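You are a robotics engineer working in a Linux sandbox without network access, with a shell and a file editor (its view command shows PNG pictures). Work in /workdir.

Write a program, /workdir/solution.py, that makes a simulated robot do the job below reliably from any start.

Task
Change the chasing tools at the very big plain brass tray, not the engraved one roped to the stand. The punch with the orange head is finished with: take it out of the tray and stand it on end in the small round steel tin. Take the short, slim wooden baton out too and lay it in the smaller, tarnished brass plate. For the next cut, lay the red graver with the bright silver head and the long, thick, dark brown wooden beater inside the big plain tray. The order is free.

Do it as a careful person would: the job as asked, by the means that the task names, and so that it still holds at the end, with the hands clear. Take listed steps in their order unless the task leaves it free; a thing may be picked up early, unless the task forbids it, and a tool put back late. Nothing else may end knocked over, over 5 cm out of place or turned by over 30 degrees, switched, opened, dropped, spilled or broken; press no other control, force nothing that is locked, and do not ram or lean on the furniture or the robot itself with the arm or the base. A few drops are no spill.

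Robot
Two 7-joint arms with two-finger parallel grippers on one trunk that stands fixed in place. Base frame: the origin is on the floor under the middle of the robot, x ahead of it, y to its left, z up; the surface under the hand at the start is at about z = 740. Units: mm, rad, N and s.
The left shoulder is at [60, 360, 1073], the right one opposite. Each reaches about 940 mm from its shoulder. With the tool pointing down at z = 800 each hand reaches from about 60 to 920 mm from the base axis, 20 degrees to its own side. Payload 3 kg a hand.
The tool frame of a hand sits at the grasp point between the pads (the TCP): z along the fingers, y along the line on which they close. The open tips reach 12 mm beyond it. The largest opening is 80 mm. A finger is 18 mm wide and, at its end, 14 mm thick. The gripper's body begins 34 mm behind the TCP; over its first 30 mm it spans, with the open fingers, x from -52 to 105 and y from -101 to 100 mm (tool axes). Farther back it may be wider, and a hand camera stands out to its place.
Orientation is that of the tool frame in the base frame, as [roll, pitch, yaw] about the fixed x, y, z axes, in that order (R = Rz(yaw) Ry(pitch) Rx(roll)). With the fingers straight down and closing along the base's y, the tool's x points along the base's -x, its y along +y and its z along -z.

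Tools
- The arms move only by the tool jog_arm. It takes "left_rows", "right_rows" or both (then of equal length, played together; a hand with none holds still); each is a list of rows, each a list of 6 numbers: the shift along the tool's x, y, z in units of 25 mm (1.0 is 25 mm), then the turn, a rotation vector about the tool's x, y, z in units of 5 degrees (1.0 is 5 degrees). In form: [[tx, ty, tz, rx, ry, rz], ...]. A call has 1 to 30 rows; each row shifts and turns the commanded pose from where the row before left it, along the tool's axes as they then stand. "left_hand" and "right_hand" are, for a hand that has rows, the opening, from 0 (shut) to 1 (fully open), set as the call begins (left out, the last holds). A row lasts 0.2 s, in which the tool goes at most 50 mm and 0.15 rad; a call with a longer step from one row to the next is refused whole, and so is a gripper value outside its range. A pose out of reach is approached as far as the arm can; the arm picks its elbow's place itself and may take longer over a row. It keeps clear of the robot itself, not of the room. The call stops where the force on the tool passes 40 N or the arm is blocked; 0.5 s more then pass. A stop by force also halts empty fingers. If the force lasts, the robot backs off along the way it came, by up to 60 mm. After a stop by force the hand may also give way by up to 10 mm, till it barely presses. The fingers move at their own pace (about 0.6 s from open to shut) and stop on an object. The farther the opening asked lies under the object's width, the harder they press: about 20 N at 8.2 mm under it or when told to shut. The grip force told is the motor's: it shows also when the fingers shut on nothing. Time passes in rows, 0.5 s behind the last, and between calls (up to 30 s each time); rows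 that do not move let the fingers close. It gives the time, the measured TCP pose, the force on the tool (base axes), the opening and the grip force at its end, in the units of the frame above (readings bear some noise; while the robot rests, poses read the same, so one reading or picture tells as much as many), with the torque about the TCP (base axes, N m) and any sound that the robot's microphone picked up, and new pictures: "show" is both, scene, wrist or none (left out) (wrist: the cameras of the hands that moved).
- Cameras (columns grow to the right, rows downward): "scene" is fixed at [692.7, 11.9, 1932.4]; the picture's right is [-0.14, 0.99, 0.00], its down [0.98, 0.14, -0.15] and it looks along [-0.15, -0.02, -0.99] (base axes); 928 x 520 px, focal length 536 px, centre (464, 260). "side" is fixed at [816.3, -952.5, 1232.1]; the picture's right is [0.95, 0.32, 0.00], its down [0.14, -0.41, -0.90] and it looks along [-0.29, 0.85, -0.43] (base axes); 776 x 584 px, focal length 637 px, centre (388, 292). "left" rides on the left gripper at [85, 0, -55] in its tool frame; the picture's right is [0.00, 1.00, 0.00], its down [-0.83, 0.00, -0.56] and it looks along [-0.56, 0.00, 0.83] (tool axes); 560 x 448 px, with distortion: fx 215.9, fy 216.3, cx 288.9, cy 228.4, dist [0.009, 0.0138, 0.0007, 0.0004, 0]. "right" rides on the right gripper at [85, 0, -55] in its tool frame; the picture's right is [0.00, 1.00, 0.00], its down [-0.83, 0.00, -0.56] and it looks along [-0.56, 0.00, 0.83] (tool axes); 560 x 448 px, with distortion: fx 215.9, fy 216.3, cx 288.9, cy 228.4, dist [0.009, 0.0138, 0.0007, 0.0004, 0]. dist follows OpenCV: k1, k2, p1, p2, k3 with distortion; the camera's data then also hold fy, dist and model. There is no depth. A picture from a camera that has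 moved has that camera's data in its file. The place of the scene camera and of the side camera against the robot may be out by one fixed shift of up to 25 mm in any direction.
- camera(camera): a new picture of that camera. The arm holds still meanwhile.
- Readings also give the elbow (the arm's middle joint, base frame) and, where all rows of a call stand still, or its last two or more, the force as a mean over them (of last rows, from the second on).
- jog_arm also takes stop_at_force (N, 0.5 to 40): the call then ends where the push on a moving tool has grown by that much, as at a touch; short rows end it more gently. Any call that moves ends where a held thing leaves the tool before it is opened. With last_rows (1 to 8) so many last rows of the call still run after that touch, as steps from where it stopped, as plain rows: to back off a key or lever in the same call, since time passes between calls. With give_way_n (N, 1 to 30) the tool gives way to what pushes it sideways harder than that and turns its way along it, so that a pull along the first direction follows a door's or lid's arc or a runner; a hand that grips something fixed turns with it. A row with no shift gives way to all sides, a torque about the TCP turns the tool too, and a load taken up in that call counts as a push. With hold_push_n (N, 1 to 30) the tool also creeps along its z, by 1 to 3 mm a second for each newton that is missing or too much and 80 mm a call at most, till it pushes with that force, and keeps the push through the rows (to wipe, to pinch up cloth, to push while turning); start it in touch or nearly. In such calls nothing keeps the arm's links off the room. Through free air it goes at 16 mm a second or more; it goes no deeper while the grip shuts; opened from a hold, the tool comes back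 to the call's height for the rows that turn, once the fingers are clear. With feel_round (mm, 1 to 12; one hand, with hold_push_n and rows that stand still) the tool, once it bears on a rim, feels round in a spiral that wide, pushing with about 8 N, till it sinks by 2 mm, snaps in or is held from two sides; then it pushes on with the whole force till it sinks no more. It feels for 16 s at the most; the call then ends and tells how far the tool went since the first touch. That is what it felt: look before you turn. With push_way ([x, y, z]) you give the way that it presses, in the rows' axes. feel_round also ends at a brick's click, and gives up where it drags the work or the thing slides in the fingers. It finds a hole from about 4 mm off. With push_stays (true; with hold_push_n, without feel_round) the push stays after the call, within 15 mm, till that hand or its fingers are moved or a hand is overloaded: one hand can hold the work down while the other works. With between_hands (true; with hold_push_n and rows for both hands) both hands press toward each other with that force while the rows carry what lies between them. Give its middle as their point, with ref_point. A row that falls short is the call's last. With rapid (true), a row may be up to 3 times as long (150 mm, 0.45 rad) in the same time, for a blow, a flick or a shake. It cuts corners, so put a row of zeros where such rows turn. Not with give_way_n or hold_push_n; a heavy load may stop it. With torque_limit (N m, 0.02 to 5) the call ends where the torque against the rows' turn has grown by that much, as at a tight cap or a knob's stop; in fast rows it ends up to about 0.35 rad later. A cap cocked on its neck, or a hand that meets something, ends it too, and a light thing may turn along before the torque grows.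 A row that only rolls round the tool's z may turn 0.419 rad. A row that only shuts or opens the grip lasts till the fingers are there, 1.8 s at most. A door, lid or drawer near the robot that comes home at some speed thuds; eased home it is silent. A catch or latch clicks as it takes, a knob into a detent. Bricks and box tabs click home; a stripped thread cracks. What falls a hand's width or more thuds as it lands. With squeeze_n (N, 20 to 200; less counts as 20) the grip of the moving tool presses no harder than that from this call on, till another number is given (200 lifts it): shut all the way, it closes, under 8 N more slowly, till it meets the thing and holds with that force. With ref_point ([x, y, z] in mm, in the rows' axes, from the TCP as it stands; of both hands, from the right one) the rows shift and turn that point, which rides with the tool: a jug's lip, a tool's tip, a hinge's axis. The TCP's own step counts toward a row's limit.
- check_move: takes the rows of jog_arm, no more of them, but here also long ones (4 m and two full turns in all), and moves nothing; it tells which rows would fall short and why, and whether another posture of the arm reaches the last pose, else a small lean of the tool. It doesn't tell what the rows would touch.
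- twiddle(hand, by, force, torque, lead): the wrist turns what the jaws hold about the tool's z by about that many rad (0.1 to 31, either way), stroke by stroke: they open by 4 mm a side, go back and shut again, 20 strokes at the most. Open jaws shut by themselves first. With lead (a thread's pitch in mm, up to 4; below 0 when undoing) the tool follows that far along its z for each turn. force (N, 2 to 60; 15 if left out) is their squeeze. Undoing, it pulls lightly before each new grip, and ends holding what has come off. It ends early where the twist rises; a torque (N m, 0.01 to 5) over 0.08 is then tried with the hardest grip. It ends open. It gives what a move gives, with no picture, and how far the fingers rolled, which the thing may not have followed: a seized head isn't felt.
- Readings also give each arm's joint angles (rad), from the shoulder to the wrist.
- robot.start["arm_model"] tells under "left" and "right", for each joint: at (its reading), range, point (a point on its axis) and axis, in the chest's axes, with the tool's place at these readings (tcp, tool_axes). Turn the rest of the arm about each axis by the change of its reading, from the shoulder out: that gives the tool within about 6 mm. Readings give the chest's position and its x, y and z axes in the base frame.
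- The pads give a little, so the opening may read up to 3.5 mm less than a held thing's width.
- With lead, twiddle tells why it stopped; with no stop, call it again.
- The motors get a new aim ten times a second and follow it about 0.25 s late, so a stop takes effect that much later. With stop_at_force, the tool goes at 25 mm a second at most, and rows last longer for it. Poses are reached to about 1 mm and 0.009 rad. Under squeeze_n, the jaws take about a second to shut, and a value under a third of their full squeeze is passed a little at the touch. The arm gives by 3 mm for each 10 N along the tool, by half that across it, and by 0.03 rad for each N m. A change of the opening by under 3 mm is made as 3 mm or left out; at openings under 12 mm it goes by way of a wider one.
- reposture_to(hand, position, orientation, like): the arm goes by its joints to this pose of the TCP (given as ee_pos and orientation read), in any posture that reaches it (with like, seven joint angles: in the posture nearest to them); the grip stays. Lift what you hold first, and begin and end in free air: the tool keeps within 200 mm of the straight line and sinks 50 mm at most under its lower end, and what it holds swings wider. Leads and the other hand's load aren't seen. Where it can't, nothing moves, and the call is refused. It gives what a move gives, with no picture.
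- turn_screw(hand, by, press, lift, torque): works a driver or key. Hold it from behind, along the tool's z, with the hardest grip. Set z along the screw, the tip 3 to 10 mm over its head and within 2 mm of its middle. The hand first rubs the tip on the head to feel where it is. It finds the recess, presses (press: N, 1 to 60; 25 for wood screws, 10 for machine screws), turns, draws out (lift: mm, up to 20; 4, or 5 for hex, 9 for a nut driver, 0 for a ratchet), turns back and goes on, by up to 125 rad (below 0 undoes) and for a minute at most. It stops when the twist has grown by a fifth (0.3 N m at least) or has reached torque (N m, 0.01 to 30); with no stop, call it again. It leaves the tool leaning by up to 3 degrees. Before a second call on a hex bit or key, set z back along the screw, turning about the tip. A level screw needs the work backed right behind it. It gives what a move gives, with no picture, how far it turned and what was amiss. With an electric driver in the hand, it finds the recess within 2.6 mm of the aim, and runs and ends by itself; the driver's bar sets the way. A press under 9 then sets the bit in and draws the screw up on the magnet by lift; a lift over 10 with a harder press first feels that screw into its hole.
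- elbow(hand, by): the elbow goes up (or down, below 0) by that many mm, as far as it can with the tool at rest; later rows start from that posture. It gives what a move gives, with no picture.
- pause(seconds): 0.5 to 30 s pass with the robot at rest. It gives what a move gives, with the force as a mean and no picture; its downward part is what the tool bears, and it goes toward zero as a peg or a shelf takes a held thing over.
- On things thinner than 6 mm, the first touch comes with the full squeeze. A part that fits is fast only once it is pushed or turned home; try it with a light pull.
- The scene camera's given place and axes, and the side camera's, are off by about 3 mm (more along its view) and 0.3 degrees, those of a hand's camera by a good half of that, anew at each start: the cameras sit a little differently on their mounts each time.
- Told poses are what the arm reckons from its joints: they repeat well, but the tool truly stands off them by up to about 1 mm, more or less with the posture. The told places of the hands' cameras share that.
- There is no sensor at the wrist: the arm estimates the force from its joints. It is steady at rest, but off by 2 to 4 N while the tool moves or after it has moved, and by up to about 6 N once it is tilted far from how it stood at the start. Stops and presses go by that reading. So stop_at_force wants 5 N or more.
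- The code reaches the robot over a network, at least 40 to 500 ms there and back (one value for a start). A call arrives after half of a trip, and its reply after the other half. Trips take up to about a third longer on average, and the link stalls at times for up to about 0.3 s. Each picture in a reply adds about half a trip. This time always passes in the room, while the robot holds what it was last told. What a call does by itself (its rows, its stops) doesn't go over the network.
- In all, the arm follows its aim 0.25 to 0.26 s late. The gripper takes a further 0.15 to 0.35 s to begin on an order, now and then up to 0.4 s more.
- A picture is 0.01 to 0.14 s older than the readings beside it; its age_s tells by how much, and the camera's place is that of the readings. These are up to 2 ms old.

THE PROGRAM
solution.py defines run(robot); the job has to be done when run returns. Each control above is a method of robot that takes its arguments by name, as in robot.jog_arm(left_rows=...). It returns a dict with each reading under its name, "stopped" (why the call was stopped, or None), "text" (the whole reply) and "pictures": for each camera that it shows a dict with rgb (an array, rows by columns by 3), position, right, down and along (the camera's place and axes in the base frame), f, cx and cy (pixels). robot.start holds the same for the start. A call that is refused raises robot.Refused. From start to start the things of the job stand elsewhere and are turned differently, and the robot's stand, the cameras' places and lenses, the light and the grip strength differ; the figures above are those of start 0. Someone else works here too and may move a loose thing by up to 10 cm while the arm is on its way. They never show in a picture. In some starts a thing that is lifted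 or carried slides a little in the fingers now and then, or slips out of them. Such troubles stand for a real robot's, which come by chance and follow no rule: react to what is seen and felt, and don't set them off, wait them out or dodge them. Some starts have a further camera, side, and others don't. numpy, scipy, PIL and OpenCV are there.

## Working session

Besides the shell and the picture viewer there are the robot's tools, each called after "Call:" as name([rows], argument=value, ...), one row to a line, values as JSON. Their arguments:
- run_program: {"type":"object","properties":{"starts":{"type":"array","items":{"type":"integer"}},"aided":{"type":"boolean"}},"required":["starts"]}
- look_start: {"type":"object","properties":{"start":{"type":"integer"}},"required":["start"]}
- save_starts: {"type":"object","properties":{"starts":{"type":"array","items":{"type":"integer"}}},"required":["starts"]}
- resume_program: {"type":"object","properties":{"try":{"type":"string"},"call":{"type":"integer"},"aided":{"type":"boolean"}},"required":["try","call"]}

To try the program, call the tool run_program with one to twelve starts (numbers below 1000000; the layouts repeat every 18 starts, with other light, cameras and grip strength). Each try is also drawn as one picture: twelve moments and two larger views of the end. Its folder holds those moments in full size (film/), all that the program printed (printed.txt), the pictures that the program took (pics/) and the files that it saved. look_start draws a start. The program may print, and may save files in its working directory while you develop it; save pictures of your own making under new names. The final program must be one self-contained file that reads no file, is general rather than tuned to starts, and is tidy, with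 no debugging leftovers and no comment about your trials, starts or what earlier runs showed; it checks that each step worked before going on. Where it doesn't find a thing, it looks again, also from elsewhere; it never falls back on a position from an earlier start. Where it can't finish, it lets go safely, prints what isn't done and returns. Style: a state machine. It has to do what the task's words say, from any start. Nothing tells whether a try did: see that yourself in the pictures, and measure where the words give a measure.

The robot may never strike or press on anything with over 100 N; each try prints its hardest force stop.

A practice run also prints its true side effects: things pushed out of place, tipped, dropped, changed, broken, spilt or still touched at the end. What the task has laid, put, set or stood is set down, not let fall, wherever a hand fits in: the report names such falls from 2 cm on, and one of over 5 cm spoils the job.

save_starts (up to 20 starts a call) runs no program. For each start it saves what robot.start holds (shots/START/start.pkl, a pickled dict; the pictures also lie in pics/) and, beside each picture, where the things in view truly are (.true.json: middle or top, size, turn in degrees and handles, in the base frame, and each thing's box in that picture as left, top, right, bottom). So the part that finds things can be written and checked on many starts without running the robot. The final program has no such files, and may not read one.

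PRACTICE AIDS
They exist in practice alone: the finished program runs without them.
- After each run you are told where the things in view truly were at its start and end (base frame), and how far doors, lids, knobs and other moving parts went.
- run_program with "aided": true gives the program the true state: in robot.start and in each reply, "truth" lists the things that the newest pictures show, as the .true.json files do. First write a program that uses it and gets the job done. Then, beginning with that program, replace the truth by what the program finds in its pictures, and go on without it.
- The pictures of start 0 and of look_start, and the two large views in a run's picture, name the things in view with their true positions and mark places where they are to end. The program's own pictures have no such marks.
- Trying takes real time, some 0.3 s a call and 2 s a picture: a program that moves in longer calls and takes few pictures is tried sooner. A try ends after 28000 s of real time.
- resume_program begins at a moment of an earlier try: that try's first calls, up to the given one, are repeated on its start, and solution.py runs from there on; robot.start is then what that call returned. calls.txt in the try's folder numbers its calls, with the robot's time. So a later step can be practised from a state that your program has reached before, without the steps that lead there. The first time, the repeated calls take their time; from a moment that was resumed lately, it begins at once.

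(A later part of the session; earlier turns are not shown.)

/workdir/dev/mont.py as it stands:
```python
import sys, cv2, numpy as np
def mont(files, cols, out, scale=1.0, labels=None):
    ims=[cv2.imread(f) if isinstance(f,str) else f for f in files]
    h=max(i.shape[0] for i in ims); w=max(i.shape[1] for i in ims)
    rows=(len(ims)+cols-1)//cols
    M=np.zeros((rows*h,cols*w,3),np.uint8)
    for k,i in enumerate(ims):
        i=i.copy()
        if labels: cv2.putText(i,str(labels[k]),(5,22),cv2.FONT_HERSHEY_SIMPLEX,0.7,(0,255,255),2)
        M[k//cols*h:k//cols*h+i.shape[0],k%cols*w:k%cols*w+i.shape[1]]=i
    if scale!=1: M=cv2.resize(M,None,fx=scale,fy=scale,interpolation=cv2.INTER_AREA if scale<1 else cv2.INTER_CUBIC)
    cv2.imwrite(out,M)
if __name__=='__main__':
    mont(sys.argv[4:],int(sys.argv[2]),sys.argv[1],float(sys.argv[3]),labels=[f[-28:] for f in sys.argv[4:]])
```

View /workdir/v/a.png

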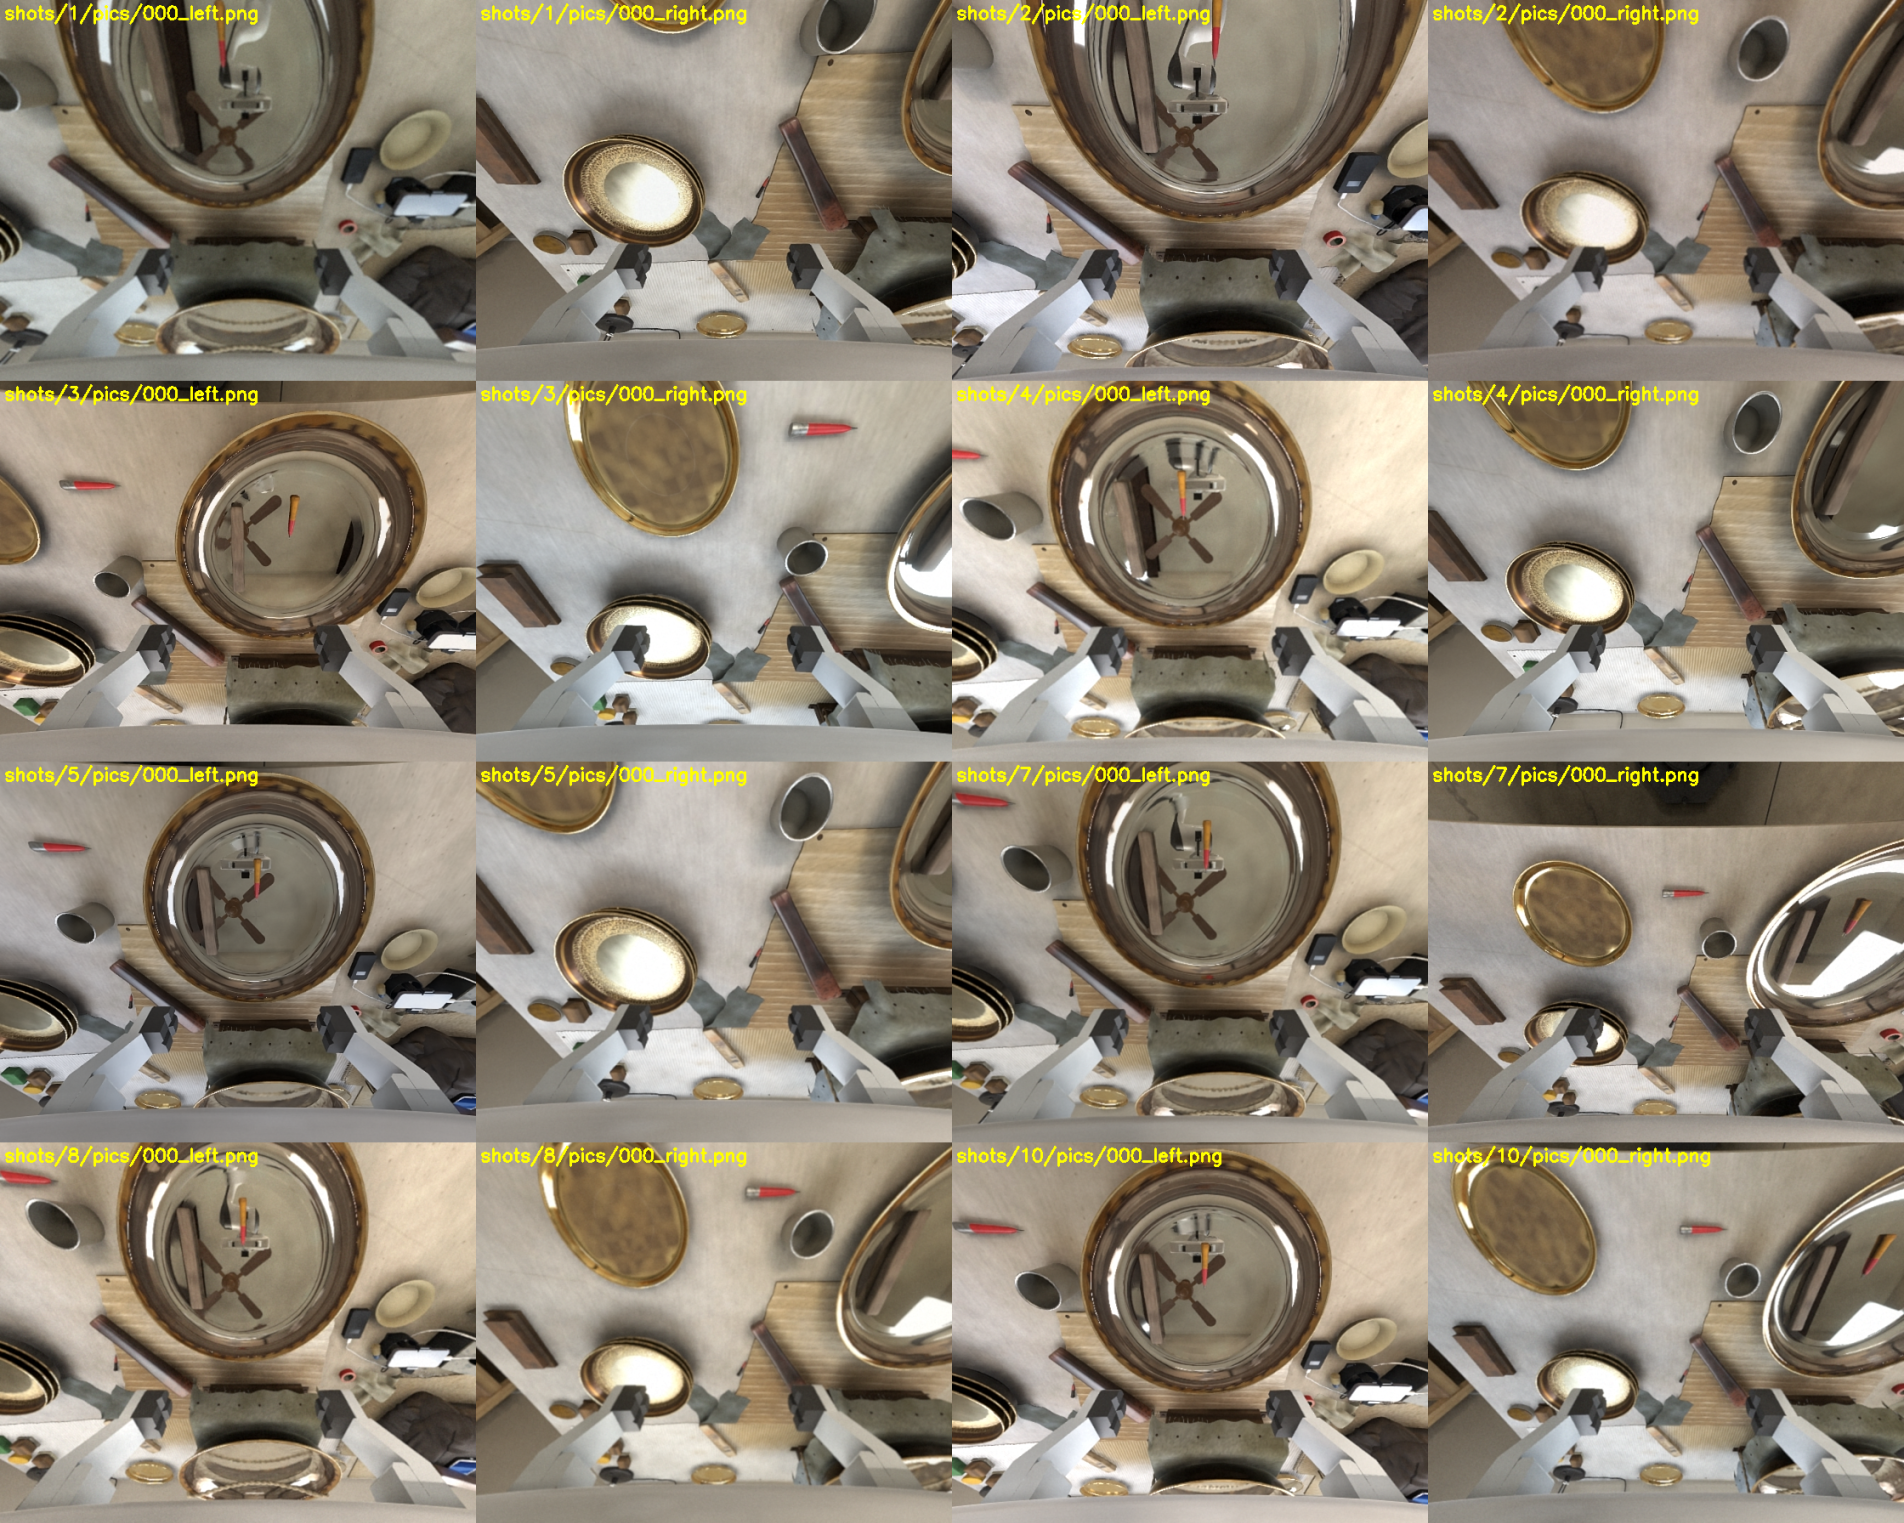

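View /workdir/v/b.png

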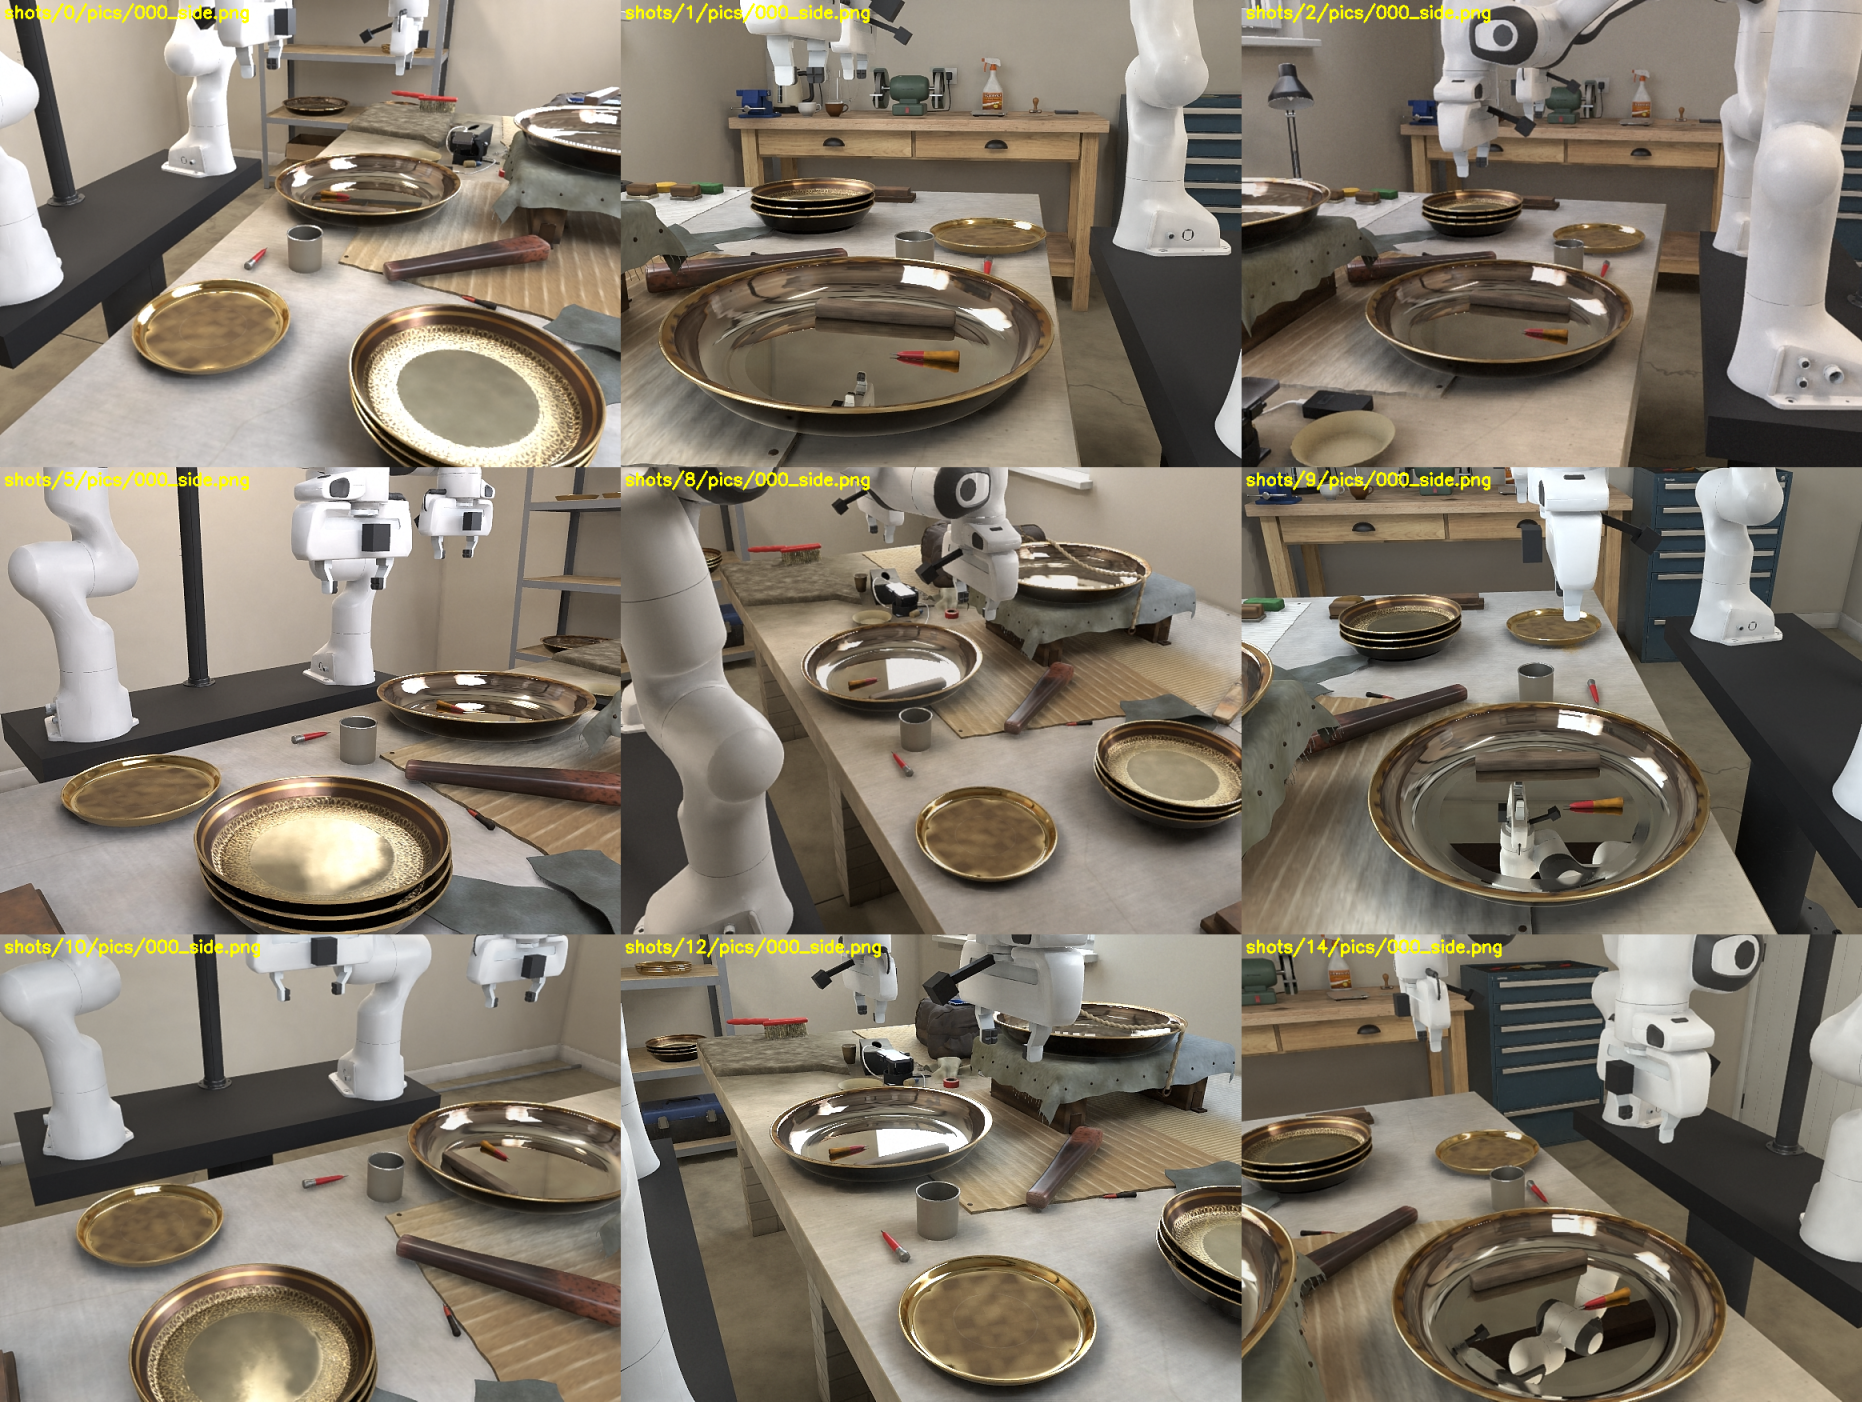

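```bash
cd /workdir; cat > dev/base.py <<'E'
import numpy as np, cv2, pickle, json, time
from scipy.spatial.transform import Rotation as Rot
np.set_printoptions(precision=2, suppress=True, linewidth=160)
def unit(v):
    v=np.asarray(v,float); return v/np.linalg.norm(v)
def pose(r,h): return np.array(r[h+'_ee_pos'],float), Rot.from_euler('xyz',r[h+'_orientation']).as_matrix()
def tool(yaw,pitch=0,roll=0):
    """yaw (deg): heading of the tool's -x; pitch>0: fingers point toward that heading"""
    R0=np.diag([-1.,1,-1])
    return Rot.from_euler('z',yaw,degrees=True).as_matrix()@Rot.from_euler('x',roll,degrees=True).as_matrix()@Rot.from_euler('y',-pitch,degrees=True).as_matrix()@R0
def rows_to(p0,R0,p1,R1,step=40,turn=0.13,n=None):
    w=Rot.from_matrix(R0.T@R1).as_rotvec()
    n=n or max(1,int(np.ceil(np.linalg.norm(p1-p0)/step)),int(np.ceil(np.linalg.norm(w)/turn)))
    rows=[]
    for k in range(n):
        Rk=R0@Rot.from_rotvec(w*k/n).as_matrix()
        rows.append(list(Rk.T@(p1-p0)/n/25)+list(np.degrees(w)/n/5))
    return [[float(x) for x in r] for r in rows]
class B:
    def __init__(s,robot):
        s.robot=robot; s.r=robot.start; s.n=0; s.truth=robot.start.get('truth')
    def note(s,r):
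        s.r=r
        if r.get('truth'): s.truth=r['truth']
        return r
    def go(s,h,p,R=None,step=40,turn=0.13,grip=None,quiet=False,**kw):
        p0,R0=pose(s.r,h); R=R0 if R is None else R; p=np.array(p,float)
        rows=rows_to(p0,R0,p,R,step,turn)
        if grip is not None: kw[h+'_hand']=grip
        for i in range(0,len(rows),30):
            r=s.note(s.robot.jog_arm(**{h+'_rows':rows[i:i+30]},**kw))
            if r['stopped']: break
        p1,R1=pose(r,h)
        if not quiet: print('go',h,p,'err',p1-p,'rot err %.3f'%np.linalg.norm(Rot.from_matrix(R.T@R1).as_rotvec()),'F',r[h+'_force'],'T',r[h+'_ft_torque'],'w',r[h+'_grip_width'],'t',r['clock'],r['stopped'],'q',r[h+'_joint angles'])
        return r
    def grip(s,h,g,n=6,**kw):
        r=s.note(s.robot.jog_arm(**{h+'_rows':[[0]*6]*n,h+'_hand':g},**kw))
        print('grip',h,g,r[h+'_grip_width'],r[h+'_finger_force'],'F',r[h+'_force'],'T',r[h+'_ft_torque'],r[h+'_ee_pos'],r['clock'],r['stopped'])
        return r
    def pic(s,c,tag=''):
        r=s.robot.camera(camera=c)
        if r.get('truth'): s.truth=r['truth']
        return r['pictures'][c]
    def T(s,name):
        t=s.truth
        if isinstance(t,dict): t=t['things']
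        for x in t:
            if x['name']==name: return x
E
cat > dev/e1.py <<'E'
def run(robot):
    b=B(robot)
    print(type(b.truth), str(b.truth)[:600])
    r=b.go('left',[480,240,1000],tool(0))
    print(r['text']); print([k for k in r])
    r=robot.camera(camera='left'); print(r['text']); print([k for k in r])
    r=robot.check_move(left_rows=[[-20,0,0,0,0,0]]); print(r['text']); print({k:v for k,v in r.items() if k!='text'})
    for i in range(3): b.go('left',[480,240,1000],tool(0))
    b.go('left',[450,240,880],tool(0)); b.pic('left')
    b.go('left',[480,130,900],tool(0)); b.pic('left')
    b.go('left',[560,130,900],tool(0)); b.pic('left')
    b.go('left',[560,130,900],tool(90)); b.pic('left')
    b.go('left',[500,400,1050],tool(0))
    b.go('right',[480,-122,900],tool(0)); b.pic('right')
    b.go('right',[430,-129,850],tool(90)); b.pic('right')
    b.go('right',[420,-370,920],tool(0)); b.pic('right')
    b.go('right',[720,-110,920],tool(35)); b.pic('right')
    # hand geometry for the side camera
    b.go('right',[700,-600,1030],tool(19)); b.pic('side')
    b.go('right',[700,-600,1030],tool(109)); b.pic('side')
    b.grip('right',0); b.pic('side'); b.pic('right')
    b.go('right',[700,-600,1030],tool(-71)); b.pic('side')
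    b.pic('scene')
E
cat dev/base.py dev/e1.py > solution.py
```

```text
(no output)
```

Call:
run_program(starts=[0], aided=true)

```text
start 0: the program ran to its end; ended at 48 s after 33 calls; force stops 0; side effects: none; picture: runs/002_start0/film.png
truly, at the start (base frame, mm): orange-headed punch middle [488.0, 240.0, 751.0], turned -90.0 degrees; punch tin middle [528.0, -122.0, 775.0], turned 108.0 degrees; short wooden baton middle [560.0, 130.0, 760.0], turned 0.0 degrees; tarnished brass plate middle [462.0, -370.0, 751.0], turned 159.0 degrees; red graver middle [430.0, -129.0, 745.0], turned 0.0 degrees; big blank tray middle [564.0, 240.0, 775.0], turned -90.0 degrees; dark wooden beater middle [826.0, -39.0, 766.0], turned 35.0 degrees; power bank middle [711.0, 536.0, 749.0], turned -180.0 degrees; power bank plug middle [761.0, 536.0, 749.0], turned -178.0 degrees; cream plastic dish middle [653.0, 623.0, 753.0], turned -90.0 degrees; phone clamp jaw middle [742.0, 667.0, 817.0], slid to -0.1 (shut 0.0, open 18.0)
truly, at the end (base frame, mm): orange-headed punch middle [488.0, 240.0, 751.0], turned -90.0 degrees; punch tin middle [528.0, -122.0, 775.0], turned 108.0 degrees; short wooden baton middle [560.0, 130.0, 760.0], turned 0.0 degrees; tarnished brass plate middle [462.0, -370.0, 751.0], turned 159.0 degrees; red graver middle [430.0, -129.0, 745.0], turned 0.0 degrees; big blank tray middle [564.0, 240.0, 775.0], turned -90.0 degrees; dark wooden beater middle [826.0, -39.0, 766.0], turned 35.0 degrees; oilstone middle [750.0, -740.0, 757.0], turned 0.0 degrees; black footed tray middle [846.0, -445.0, 799.0], turned 0.0 degrees; black footed tray middle [847.0, -442.0, 782.0], turned -45.0 degrees; black footed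 tray middle [848.0, -440.0, 765.0], turned -90.0 degrees; power bank middle [711.0, 536.0, 749.0], turned -180.0 degrees; cream plastic dish middle [653.0, 623.0, 753.0], turned -90.0 degrees; power bank plug middle [761.0, 536.0, 749.0], turned -178.0 degrees; phone clamp jaw middle [742.0, 667.0, 817.0], slid to -0.1 (shut 0.0, open 18.0); brown felt block middle [1040.0, -680.0, 760.0], turned -5.0 degrees
truly, parts that move: phone clamp jaw slides from 0 (shut) to 18 (open) mm: -0.1 at the start, -0.1 to -0.1 on the way, -0.1 at the end
 [-0.2, -0.3, 1.1] T [-0.05, -0.15, -0.12] w 80.2 t 4.0 None q [0.166, -0.236, 0.112, 2.529, 0.035, 0.85, 0.25]
go left [ 480.  240. 1000.] err [ 0.2 -0.1 -0.9] rot err 0.007 F [-0.3, -0.6, 1.5] T [0.03, -0.09, -0.1] w 80.2 t 4.9 None q [0.164, -0.234, 0.113, 2.529, 0.035, 0.846, 0.258]
go left [450. 240. 880.] err [-0.2  0.1  0. ] rot err 0.005 F [1.1, 1.5, 0.6] T [-0.22, 0.0, 0.01] w 80.2 t 6.4 None q [0.166, -0.035, 0.134, 2.705, 0.002, 0.466, 0.297]
go left [480. 130. 900.] err [ 0.8 -0.9  0.9] rot err 0.005 F [-0.5, -0.2, 0.2] T [-0.14, -0.06, 0.0] w 80.2 t 8.0 None q [0.267, 0.091, 0.232, 2.461, -0.031, 0.597, 0.524]
go left [560. 130. 900.] err [-0.6  0.8 -0.4] rot err 0.003 F [0.9, 2.0, -1.4] T [-0.31, 0.21, -0.07] w 80.2 t 9.4 None q [0.239, 0.26, 0.19, 2.222, -0.077, 0.661, 0.483]
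go left [560. 130. 900.] err [ 0.  -0.5 -0.4] rot err 0.004 F [0.4, -0.9, 1.0] T [0.02, 0.13, -0.19] w 80.2 t 13.0 None q [0.45, 0.258, -0.017, 2.217, 0.002, 0.668, 2.004]
go left [ 500.  400. 1050.] err [-0.5  0.1 -1.3] rot err 0.007 F [-0.2, 1.0, 2.0] T [-0.14, -0.02, -0.15] w 80.2 t 16.6 None q [0.199, -0.307, -0.281, 2.452, -0.094, 0.984, -0.021]
go right [ 480. -122.  900.] err [ 0.1 -0.4  0.2] rot err 0.001 F [-1.8, 0.9, -0.3] T [-0.26, -0.14, 0.09] w 80.2 t 18.5 None q [0.262, 0.098, 0.25, 2.454, -0.044, 0.593, 0.546]
go right [ 430. -129.  850.] err [ 0.2  0.5 -0.3] rot err 0.007 F [3.0, -2.6, 1.6] T [0.28, 0.44, -0.03] w 80.2 t 22.1 None q [0.161, 0.134, 0.377, 2.609, -0.127, 0.414, -0.925]
go right [ 420. -370.  920.] err [-1.1 -0.5  0.3] rot err 0.009 F [0.7, 0.3, -2.9] T [-0.06, 0.27, -0.15] w 80.2 t 25.6 None q [-0.178, -0.297, 0.164, 2.841, 0.098, 0.592, -0.096]
go right [ 720. -110.  920.] err [-0.5 -0.4 -2.6] rot err 0.012 F [0.8, 0.6, 0.1] T [-0.05, 0.17, -0.09] w 80.2 t 29.4 None q [0.115, 0.672, 0.309, 1.524, -0.236, 0.993, -0.119]
go right [ 700. -600. 1030.] err [ 1.   1.6 -3. ] rot err 0.008 F [-0.4, -0.1, 0.7] T [-0.2, -0.03, -0.03] w 80.2 t 33.7 None q [-0.476, 0.457, 0.145, 1.552, -0.063, 1.134, -0.658]
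go right [ 700. -600. 1030.] err [-0.2 -0.1 -0.9] rot err 0.003 F [1.5, 1.1, -0.5] T [-0.22, 0.14, -0.01] w 80.2 t 38.1 None q [-0.649, 0.475, 0.356, 1.548, -0.175, 1.15, -2.161]
grip right 0 0.0 13.1 F [1.7, 1.0, -0.4] T [-0.2, 0.13, 0.11] [700.0, -600.6, 1029.4] 41.3 None
go right [ 700. -600. 1030.] err [ 0.3 -0.6 -0.9] rot err 0.008 F [0.0, 0.8, 0.8] T [-0.18, 0.13, 0.04] w 0.0 t 47.6 None q [-0.295, 0.452, -0.079, 1.55, 0.037, 1.138, 0.866]
```

```bash
cd /workdir; ls runs/002_start0 runs/002_start0/*/; head -c 7000 runs/002_start0/printed.txt; cat runs/002_start0/calls.txt | cut -c1-200 | head -20
```

```text
runs/002_start0:
calls.txt
film
film.png
pics
printed.txt
solution.py

runs/002_start0/film/:
00_0s.png
01_6s.png
02_13s.png
03_13s.png
04_18s.png
05_26s.png
06_34s.png
07_41s.png
08_48s.png
09_48s.png
10_48s.png
11_48s.png

runs/002_start0/pics/:
000_left.json
000_left.png
000_right.json
000_right.png
000_scene.json
000_scene.png
000_side.json
000_side.png
002_left.json
002_left.png
009_left.json
009_left.png
011_left.json
011_left.png
013_left.json
013_left.png
016_left.json
016_left.png
020_right.json
020_right.png
022_right.json
022_right.png
025_right.json
025_right.png
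027_right.json
027_right.png
030_side.json
030_side.png
032_side.json
032_side.png
035_side.json
035_side.png
036_right.json
036_right.png
039_side.json
039_side.png
040_scene.json
040_scene.png
<class 'list'> [{'name': 'orange-headed punch', 'centre': [488.0, 240.0, 751.0], 'size': [14.0, 14.0, 86.0], 'yaw': -90.0, 'tilt': 89, 'foot_top_z': [743.0, 759.0]}, {'name': 'punch tin', 'centre': [528.0, -122.0, 775.0], 'size': [68.0, 66.0, 70.0], 'yaw': 108.0, 'tilt': 0, 'foot_top_z': [740.0, 810.0]}, {'name': 'short wooden baton', 'centre': [560.0, 130.0, 760.0], 'size': [197.0, 28.0, 22.0], 'yaw': 0.0, 'tilt': 2, 'foot_top_z': [745.0, 774.0]}, {'name': 'tarnished brass plate', 'centre': [462.0, -370.0, 751.0], 'size': [243.0, 243.0, 23.0], 'yaw': 159.0, 'tilt': 0, 'foot_top_z': [740.0, 763.0]}, {'name':
go left [ 480.  240. 1000.] err [-0.2  0.3 -0.5] rot err 0.002 F [-0.6, 0.4, 0.4] T [-0.1, -0.09, 0.02] w 80.2 t 1.7 None q [0.166, -0.239, 0.113, 2.532, 0.033, 0.845, 0.251]
clock: 1.7
left_ee_pos: [479.8, 240.3, 999.5]
left_orientation: [3.14, 0.001, 3.14]
left_force: [-0.6, 0.4, 0.4]
left_ft_torque: [-0.1, -0.09, 0.02]
left_grip_width: 80.2
left_finger_force: 0.1
left_joint angles: [0.166, -0.239, 0.113, 2.532, 0.033, 0.845, 0.251]
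left_elbow: [63.0, 350.0, 1399.1]
right_ee_pos: [481.5, -189.8, 1122.2]
right_orientation: [-3.141, 0.0, 3.141]
right_force: [-0.1, -0.6, 0.3]
right_ft_torque: [0.06, -0.08, -0.01]
right_grip_width: 80.2
right_finger_force: 0.2
right_joint angles: [0.216, -0.321, 0.152, 2.278, 0.052, 1.182, 0.34]
right_elbow: [35.0, -352.9, 1398.9]
left joints allow a turn about the tool's z of: [4.014, -1.92]
chest position: [0.2, 0.2, 1073.0]
chest axes: [[1.0, 0.0, -0.0002], [0.0, 1.0, -0.0001], [0.0002, 0.0001, 1.0]]
['stopped', 'text', 'clock', 'left_ee_pos', 'left_orientation', 'left_force', 'left_ft_torque', 'left_grip_width', 'left_finger_force', 'left_joint angles', 'left_elbow', 'right_ee_pos', 'right_orientation', 'right_force', 'right_ft_torque', 'right_grip_width', 'right_finger_force', 'right_joint angles', 'right_elbow', "left joints allow a turn about the tool's z of", 'chest position', 'chest axes', 'truth', 'pictures']
taken
['stopped', 'text', 'taken', 'truth', 'pictures']
left hand would fall short: row 1 (row 1: the arm is stretched; short by 134.0 mm and 0.0 rad; no clear posture reaches the last pose from here)
{'stopped': None, 'left hand would fall short': 'row 1 (row 1: the arm is stretched; short by 134.0 mm and 0.0 rad; no clear posture reaches the last pose from here)', 'truth': [{'name': 'orange-headed punch', 'centre': [488.0, 240.0, 751.0], 'size': [14.0, 14.0, 86.0], 'yaw': -90.0, 'tilt': 89, 'foot_top_z': [743.0, 759.0]}, {'name': 'punch tin', 'centre': [528.0, -122.0, 775.0], 'size': [68.0, 66.0, 70.0], 'yaw': 108.0, 'tilt': 0, 'foot_top_z': [740.0, 810.0]}, {'name': 'short wooden baton', 'centre': [560.0, 130.0, 760.0], 'size': [197.0, 28.0, 22.0], 'yaw': 0.0, 'tilt': 2, 'foot_top_z': [745.0, 774.0]}, {'name': 'tarnished brass plate', 'centre': [462.0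, -370.0, 751.0], 'size': [243.0, 243.0, 23.0], 'yaw': 159.0, 'tilt': 0, 'foot_top_z': [740.0, 763.0]}, {'name': 'red graver', 'centre': [430.0, -129.0, 745.0], 'size': [16.0, 16.0, 98.0], 'yaw': 0.0, 'tilt': 87, 'foot_top_z': [735.0, 756.0]}, {'name': 'big blank tray', 'centre': [564.0, 240.0, 775.0], 'size': [460.0, 460.0, 60.0], 'yaw': -90.0, 'tilt': 2, 'foot_top_z': [738.0, 813.0]}, {'name': 'dark wooden beater', 'centre': [826.0, -39.0, 766.0], 'size': [333.0, 60.0, 40.0], 'yaw': 35.0, 'tilt': 0, 'foot_top_z': [746.0, 786.0]}], 'pictures': {}}
go left [ 480.  240. 1000.] err [ 0.2 -0.1  0.7] rot err 0.002 F [-0.2, -0.4, 1.1] T [0.04, -0.15, -0.07] w 80.2 t 3.1 None q [0.166, -0.237, 0.113, 2.527, 0.035, 0.85, 0.25]
go left [ 480.  240. 1000.] err [0.2 0.2 0.4] rot err 0.003 F [-0.2, -0.3, 1.1] T [-0.05, -0.15, -0.12] w 80.2 t 4.0 None q [0.166, -0.236, 0.112, 2.529, 0.035, 0.85, 0.25]
go left [ 480.  240. 1000.] err [ 0.2 -0.1 -0.9] rot err 0.007 F [-0.3, -0.6, 1.5] T [0.03, -0.09, -0.1] w 80.2 t 4.9 None q [0.164, -0.234, 0.113, 2.529, 0.035, 0.846, 0.258]
go left [450. 240. 880.] err [-0.2  0.1  0. ] rot err 0.005 F [1.1, 1.5, 0.6] T [-0.22, 0.0, 0.01] w 80.2 t 6.4 None q [0.166, -0.035, 0.134, 2.705, 0.002, 0.466, 0.297]
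go left [480. 130. 900.] err [ 0.8 -0.9  0.9] rot err 0.005 F [-0.5, -0.2, 0.2] T [-0.14, -0.06, 0.0] w 80.2 t 8.0 None q [0.267, 0.091, 0.232, 2.461, -0.031, 0.597, 0.524]
go left [560. 130. 900.] err [-0.6  0.8 -0.4] rot err 0.003 F [0.9, 2.0, -1.4] T [-0.31, 0.21, -0.07] w 80.2 t 9.4 None q [0.239, 0.26, 0.19, 2.222, -0.077, 0.661, 0.483]
go left [560. 130. 900.] err [ 0.  -0.5 -0.4] rot err 0.004 F [0.4, -0.9, 1.0] T [0.02, 0.13, -0.19] w 80.2 t 13.0 None q [0.45, 0.258, -0.017, 2.217, 0.002, 0.668, 2.004]
go left [ 500.  400. 1050.] err [-0.5  0.1 -1.3] rot err 0.007 F [-0.2, 1.0, 2.0] T [-0.14, -0.02, -0.15] w 80.2 t 16.6 None q [0.199, -0.307, -0.281, 2.452, -0.094, 0.984, -0.021]
go right [ 480. -122.  900.] err [ 0.1 -0.4  0.2] rot err 0.001 F [-1.8, 0.9, -0.3] T [-0.26, -0.14, 0.09] w 80.2 t 18.5 None q [0.262, 0.098, 0.25, 2.454, -0.044, 0.593, 0.546]
go right [ 430. -129.  850.] err [ 0.2  0.5 -0.3] rot err 0.007 F [3.0, -2.6, 1.6] T [0.28, 0.44, -0.03] w 80.2 t 22.1 None q [0.161, 0.134, 0.377, 2.609, -0.127, 0.414, -0.925]
go right [ 420. -370.  920.] err [-1.1 -0.5  0.3] rot err 0.009 F [0.7, 0.3, -2.9] T [-0.06, 0.27, -0.15] w 80.2 t 25.6 None q [-0.178, -0.297, 0.164, 2.841, 0.098, 0.592, -0.096]
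go right [ 720. -110.  920.] err [-0.5 -0.4 -2.6] rot err 0.012 F [0.8, 0.6, 0.1] T [-0.05, 0.17, -0.09] w 80.2 t 29.4 None q [0.115, 0.672, 0.309, 1.524, -0.236, 0.993, -0.119]
go right [ 700. -600. 1030.] err [ 1.   1.6 -3. ] rot err 0.008 F [-0.4, -0.1, 0.7] T [-0.2, -0.03, -0.03] w 80.2 t 33.7 None q [-0.476, 0.457, 0.145, 1.552, -0.063, 1.134, -0.658]
go right [ 700. -600. 1030.] err [-0.2 -0.1 -0.9] rot err 0.003 F [1.5, 1.1, -0.5] T [-0.22, 0.14, -0.01] w 80.2 t 38.1 None q [-0.649, 0.475, 0.356, 1.548, -0.175, 1.15, -2.161]
grip right 0 0.0 13.1 F [1.7, 1.0, -0.4] T [-0.2, 0.13, 0.11] [700.0, -600.6, 1029.4] 41.3 None
go right [ 700. -600. 1030.] err [ 0.3 -0.6 -0.9] rot err 0.008 F [0.0, 0.8, 0.8] T [-0.18, 0.13, 0.04] w 0.0 t 47.6 None q [-0.295, 0.452, -0.079, 1.55, 0.037, 1.138, 0.866]
1 1.7 s jog_arm
2 1.9 s camera
3 2.2 s check_move
4 3.1 s jog_arm
5 4.0 s jog_arm
6 4.9 s jog_arm
7 6.4 s jog_arm
8 6.6 s camera
9 8.0 s jog_arm
10 8.2 s camera
11 9.4 s jog_arm
12 9.6 s camera
13 13.0 s jog_arm
14 13.2 s camera
15 16.6 s jog_arm
16 18.5 s jog_arm
17 18.7 s camera
18 22.1 s jog_arm
19 22.3 s camera
20 25.6 s jog_arm
```

```bash
cd /workdir; P=runs/002_start0/pics; python3 dev/mont.py v/a.png 3 1.15 $P/{002,009,011,013,016}_left.png $P/{020,022,025,027}_right.png;  python3 dev/mont.py v/b.png 2 1.1 $P/{030,032,035,039}_side.png
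```

```text
(no output)
```

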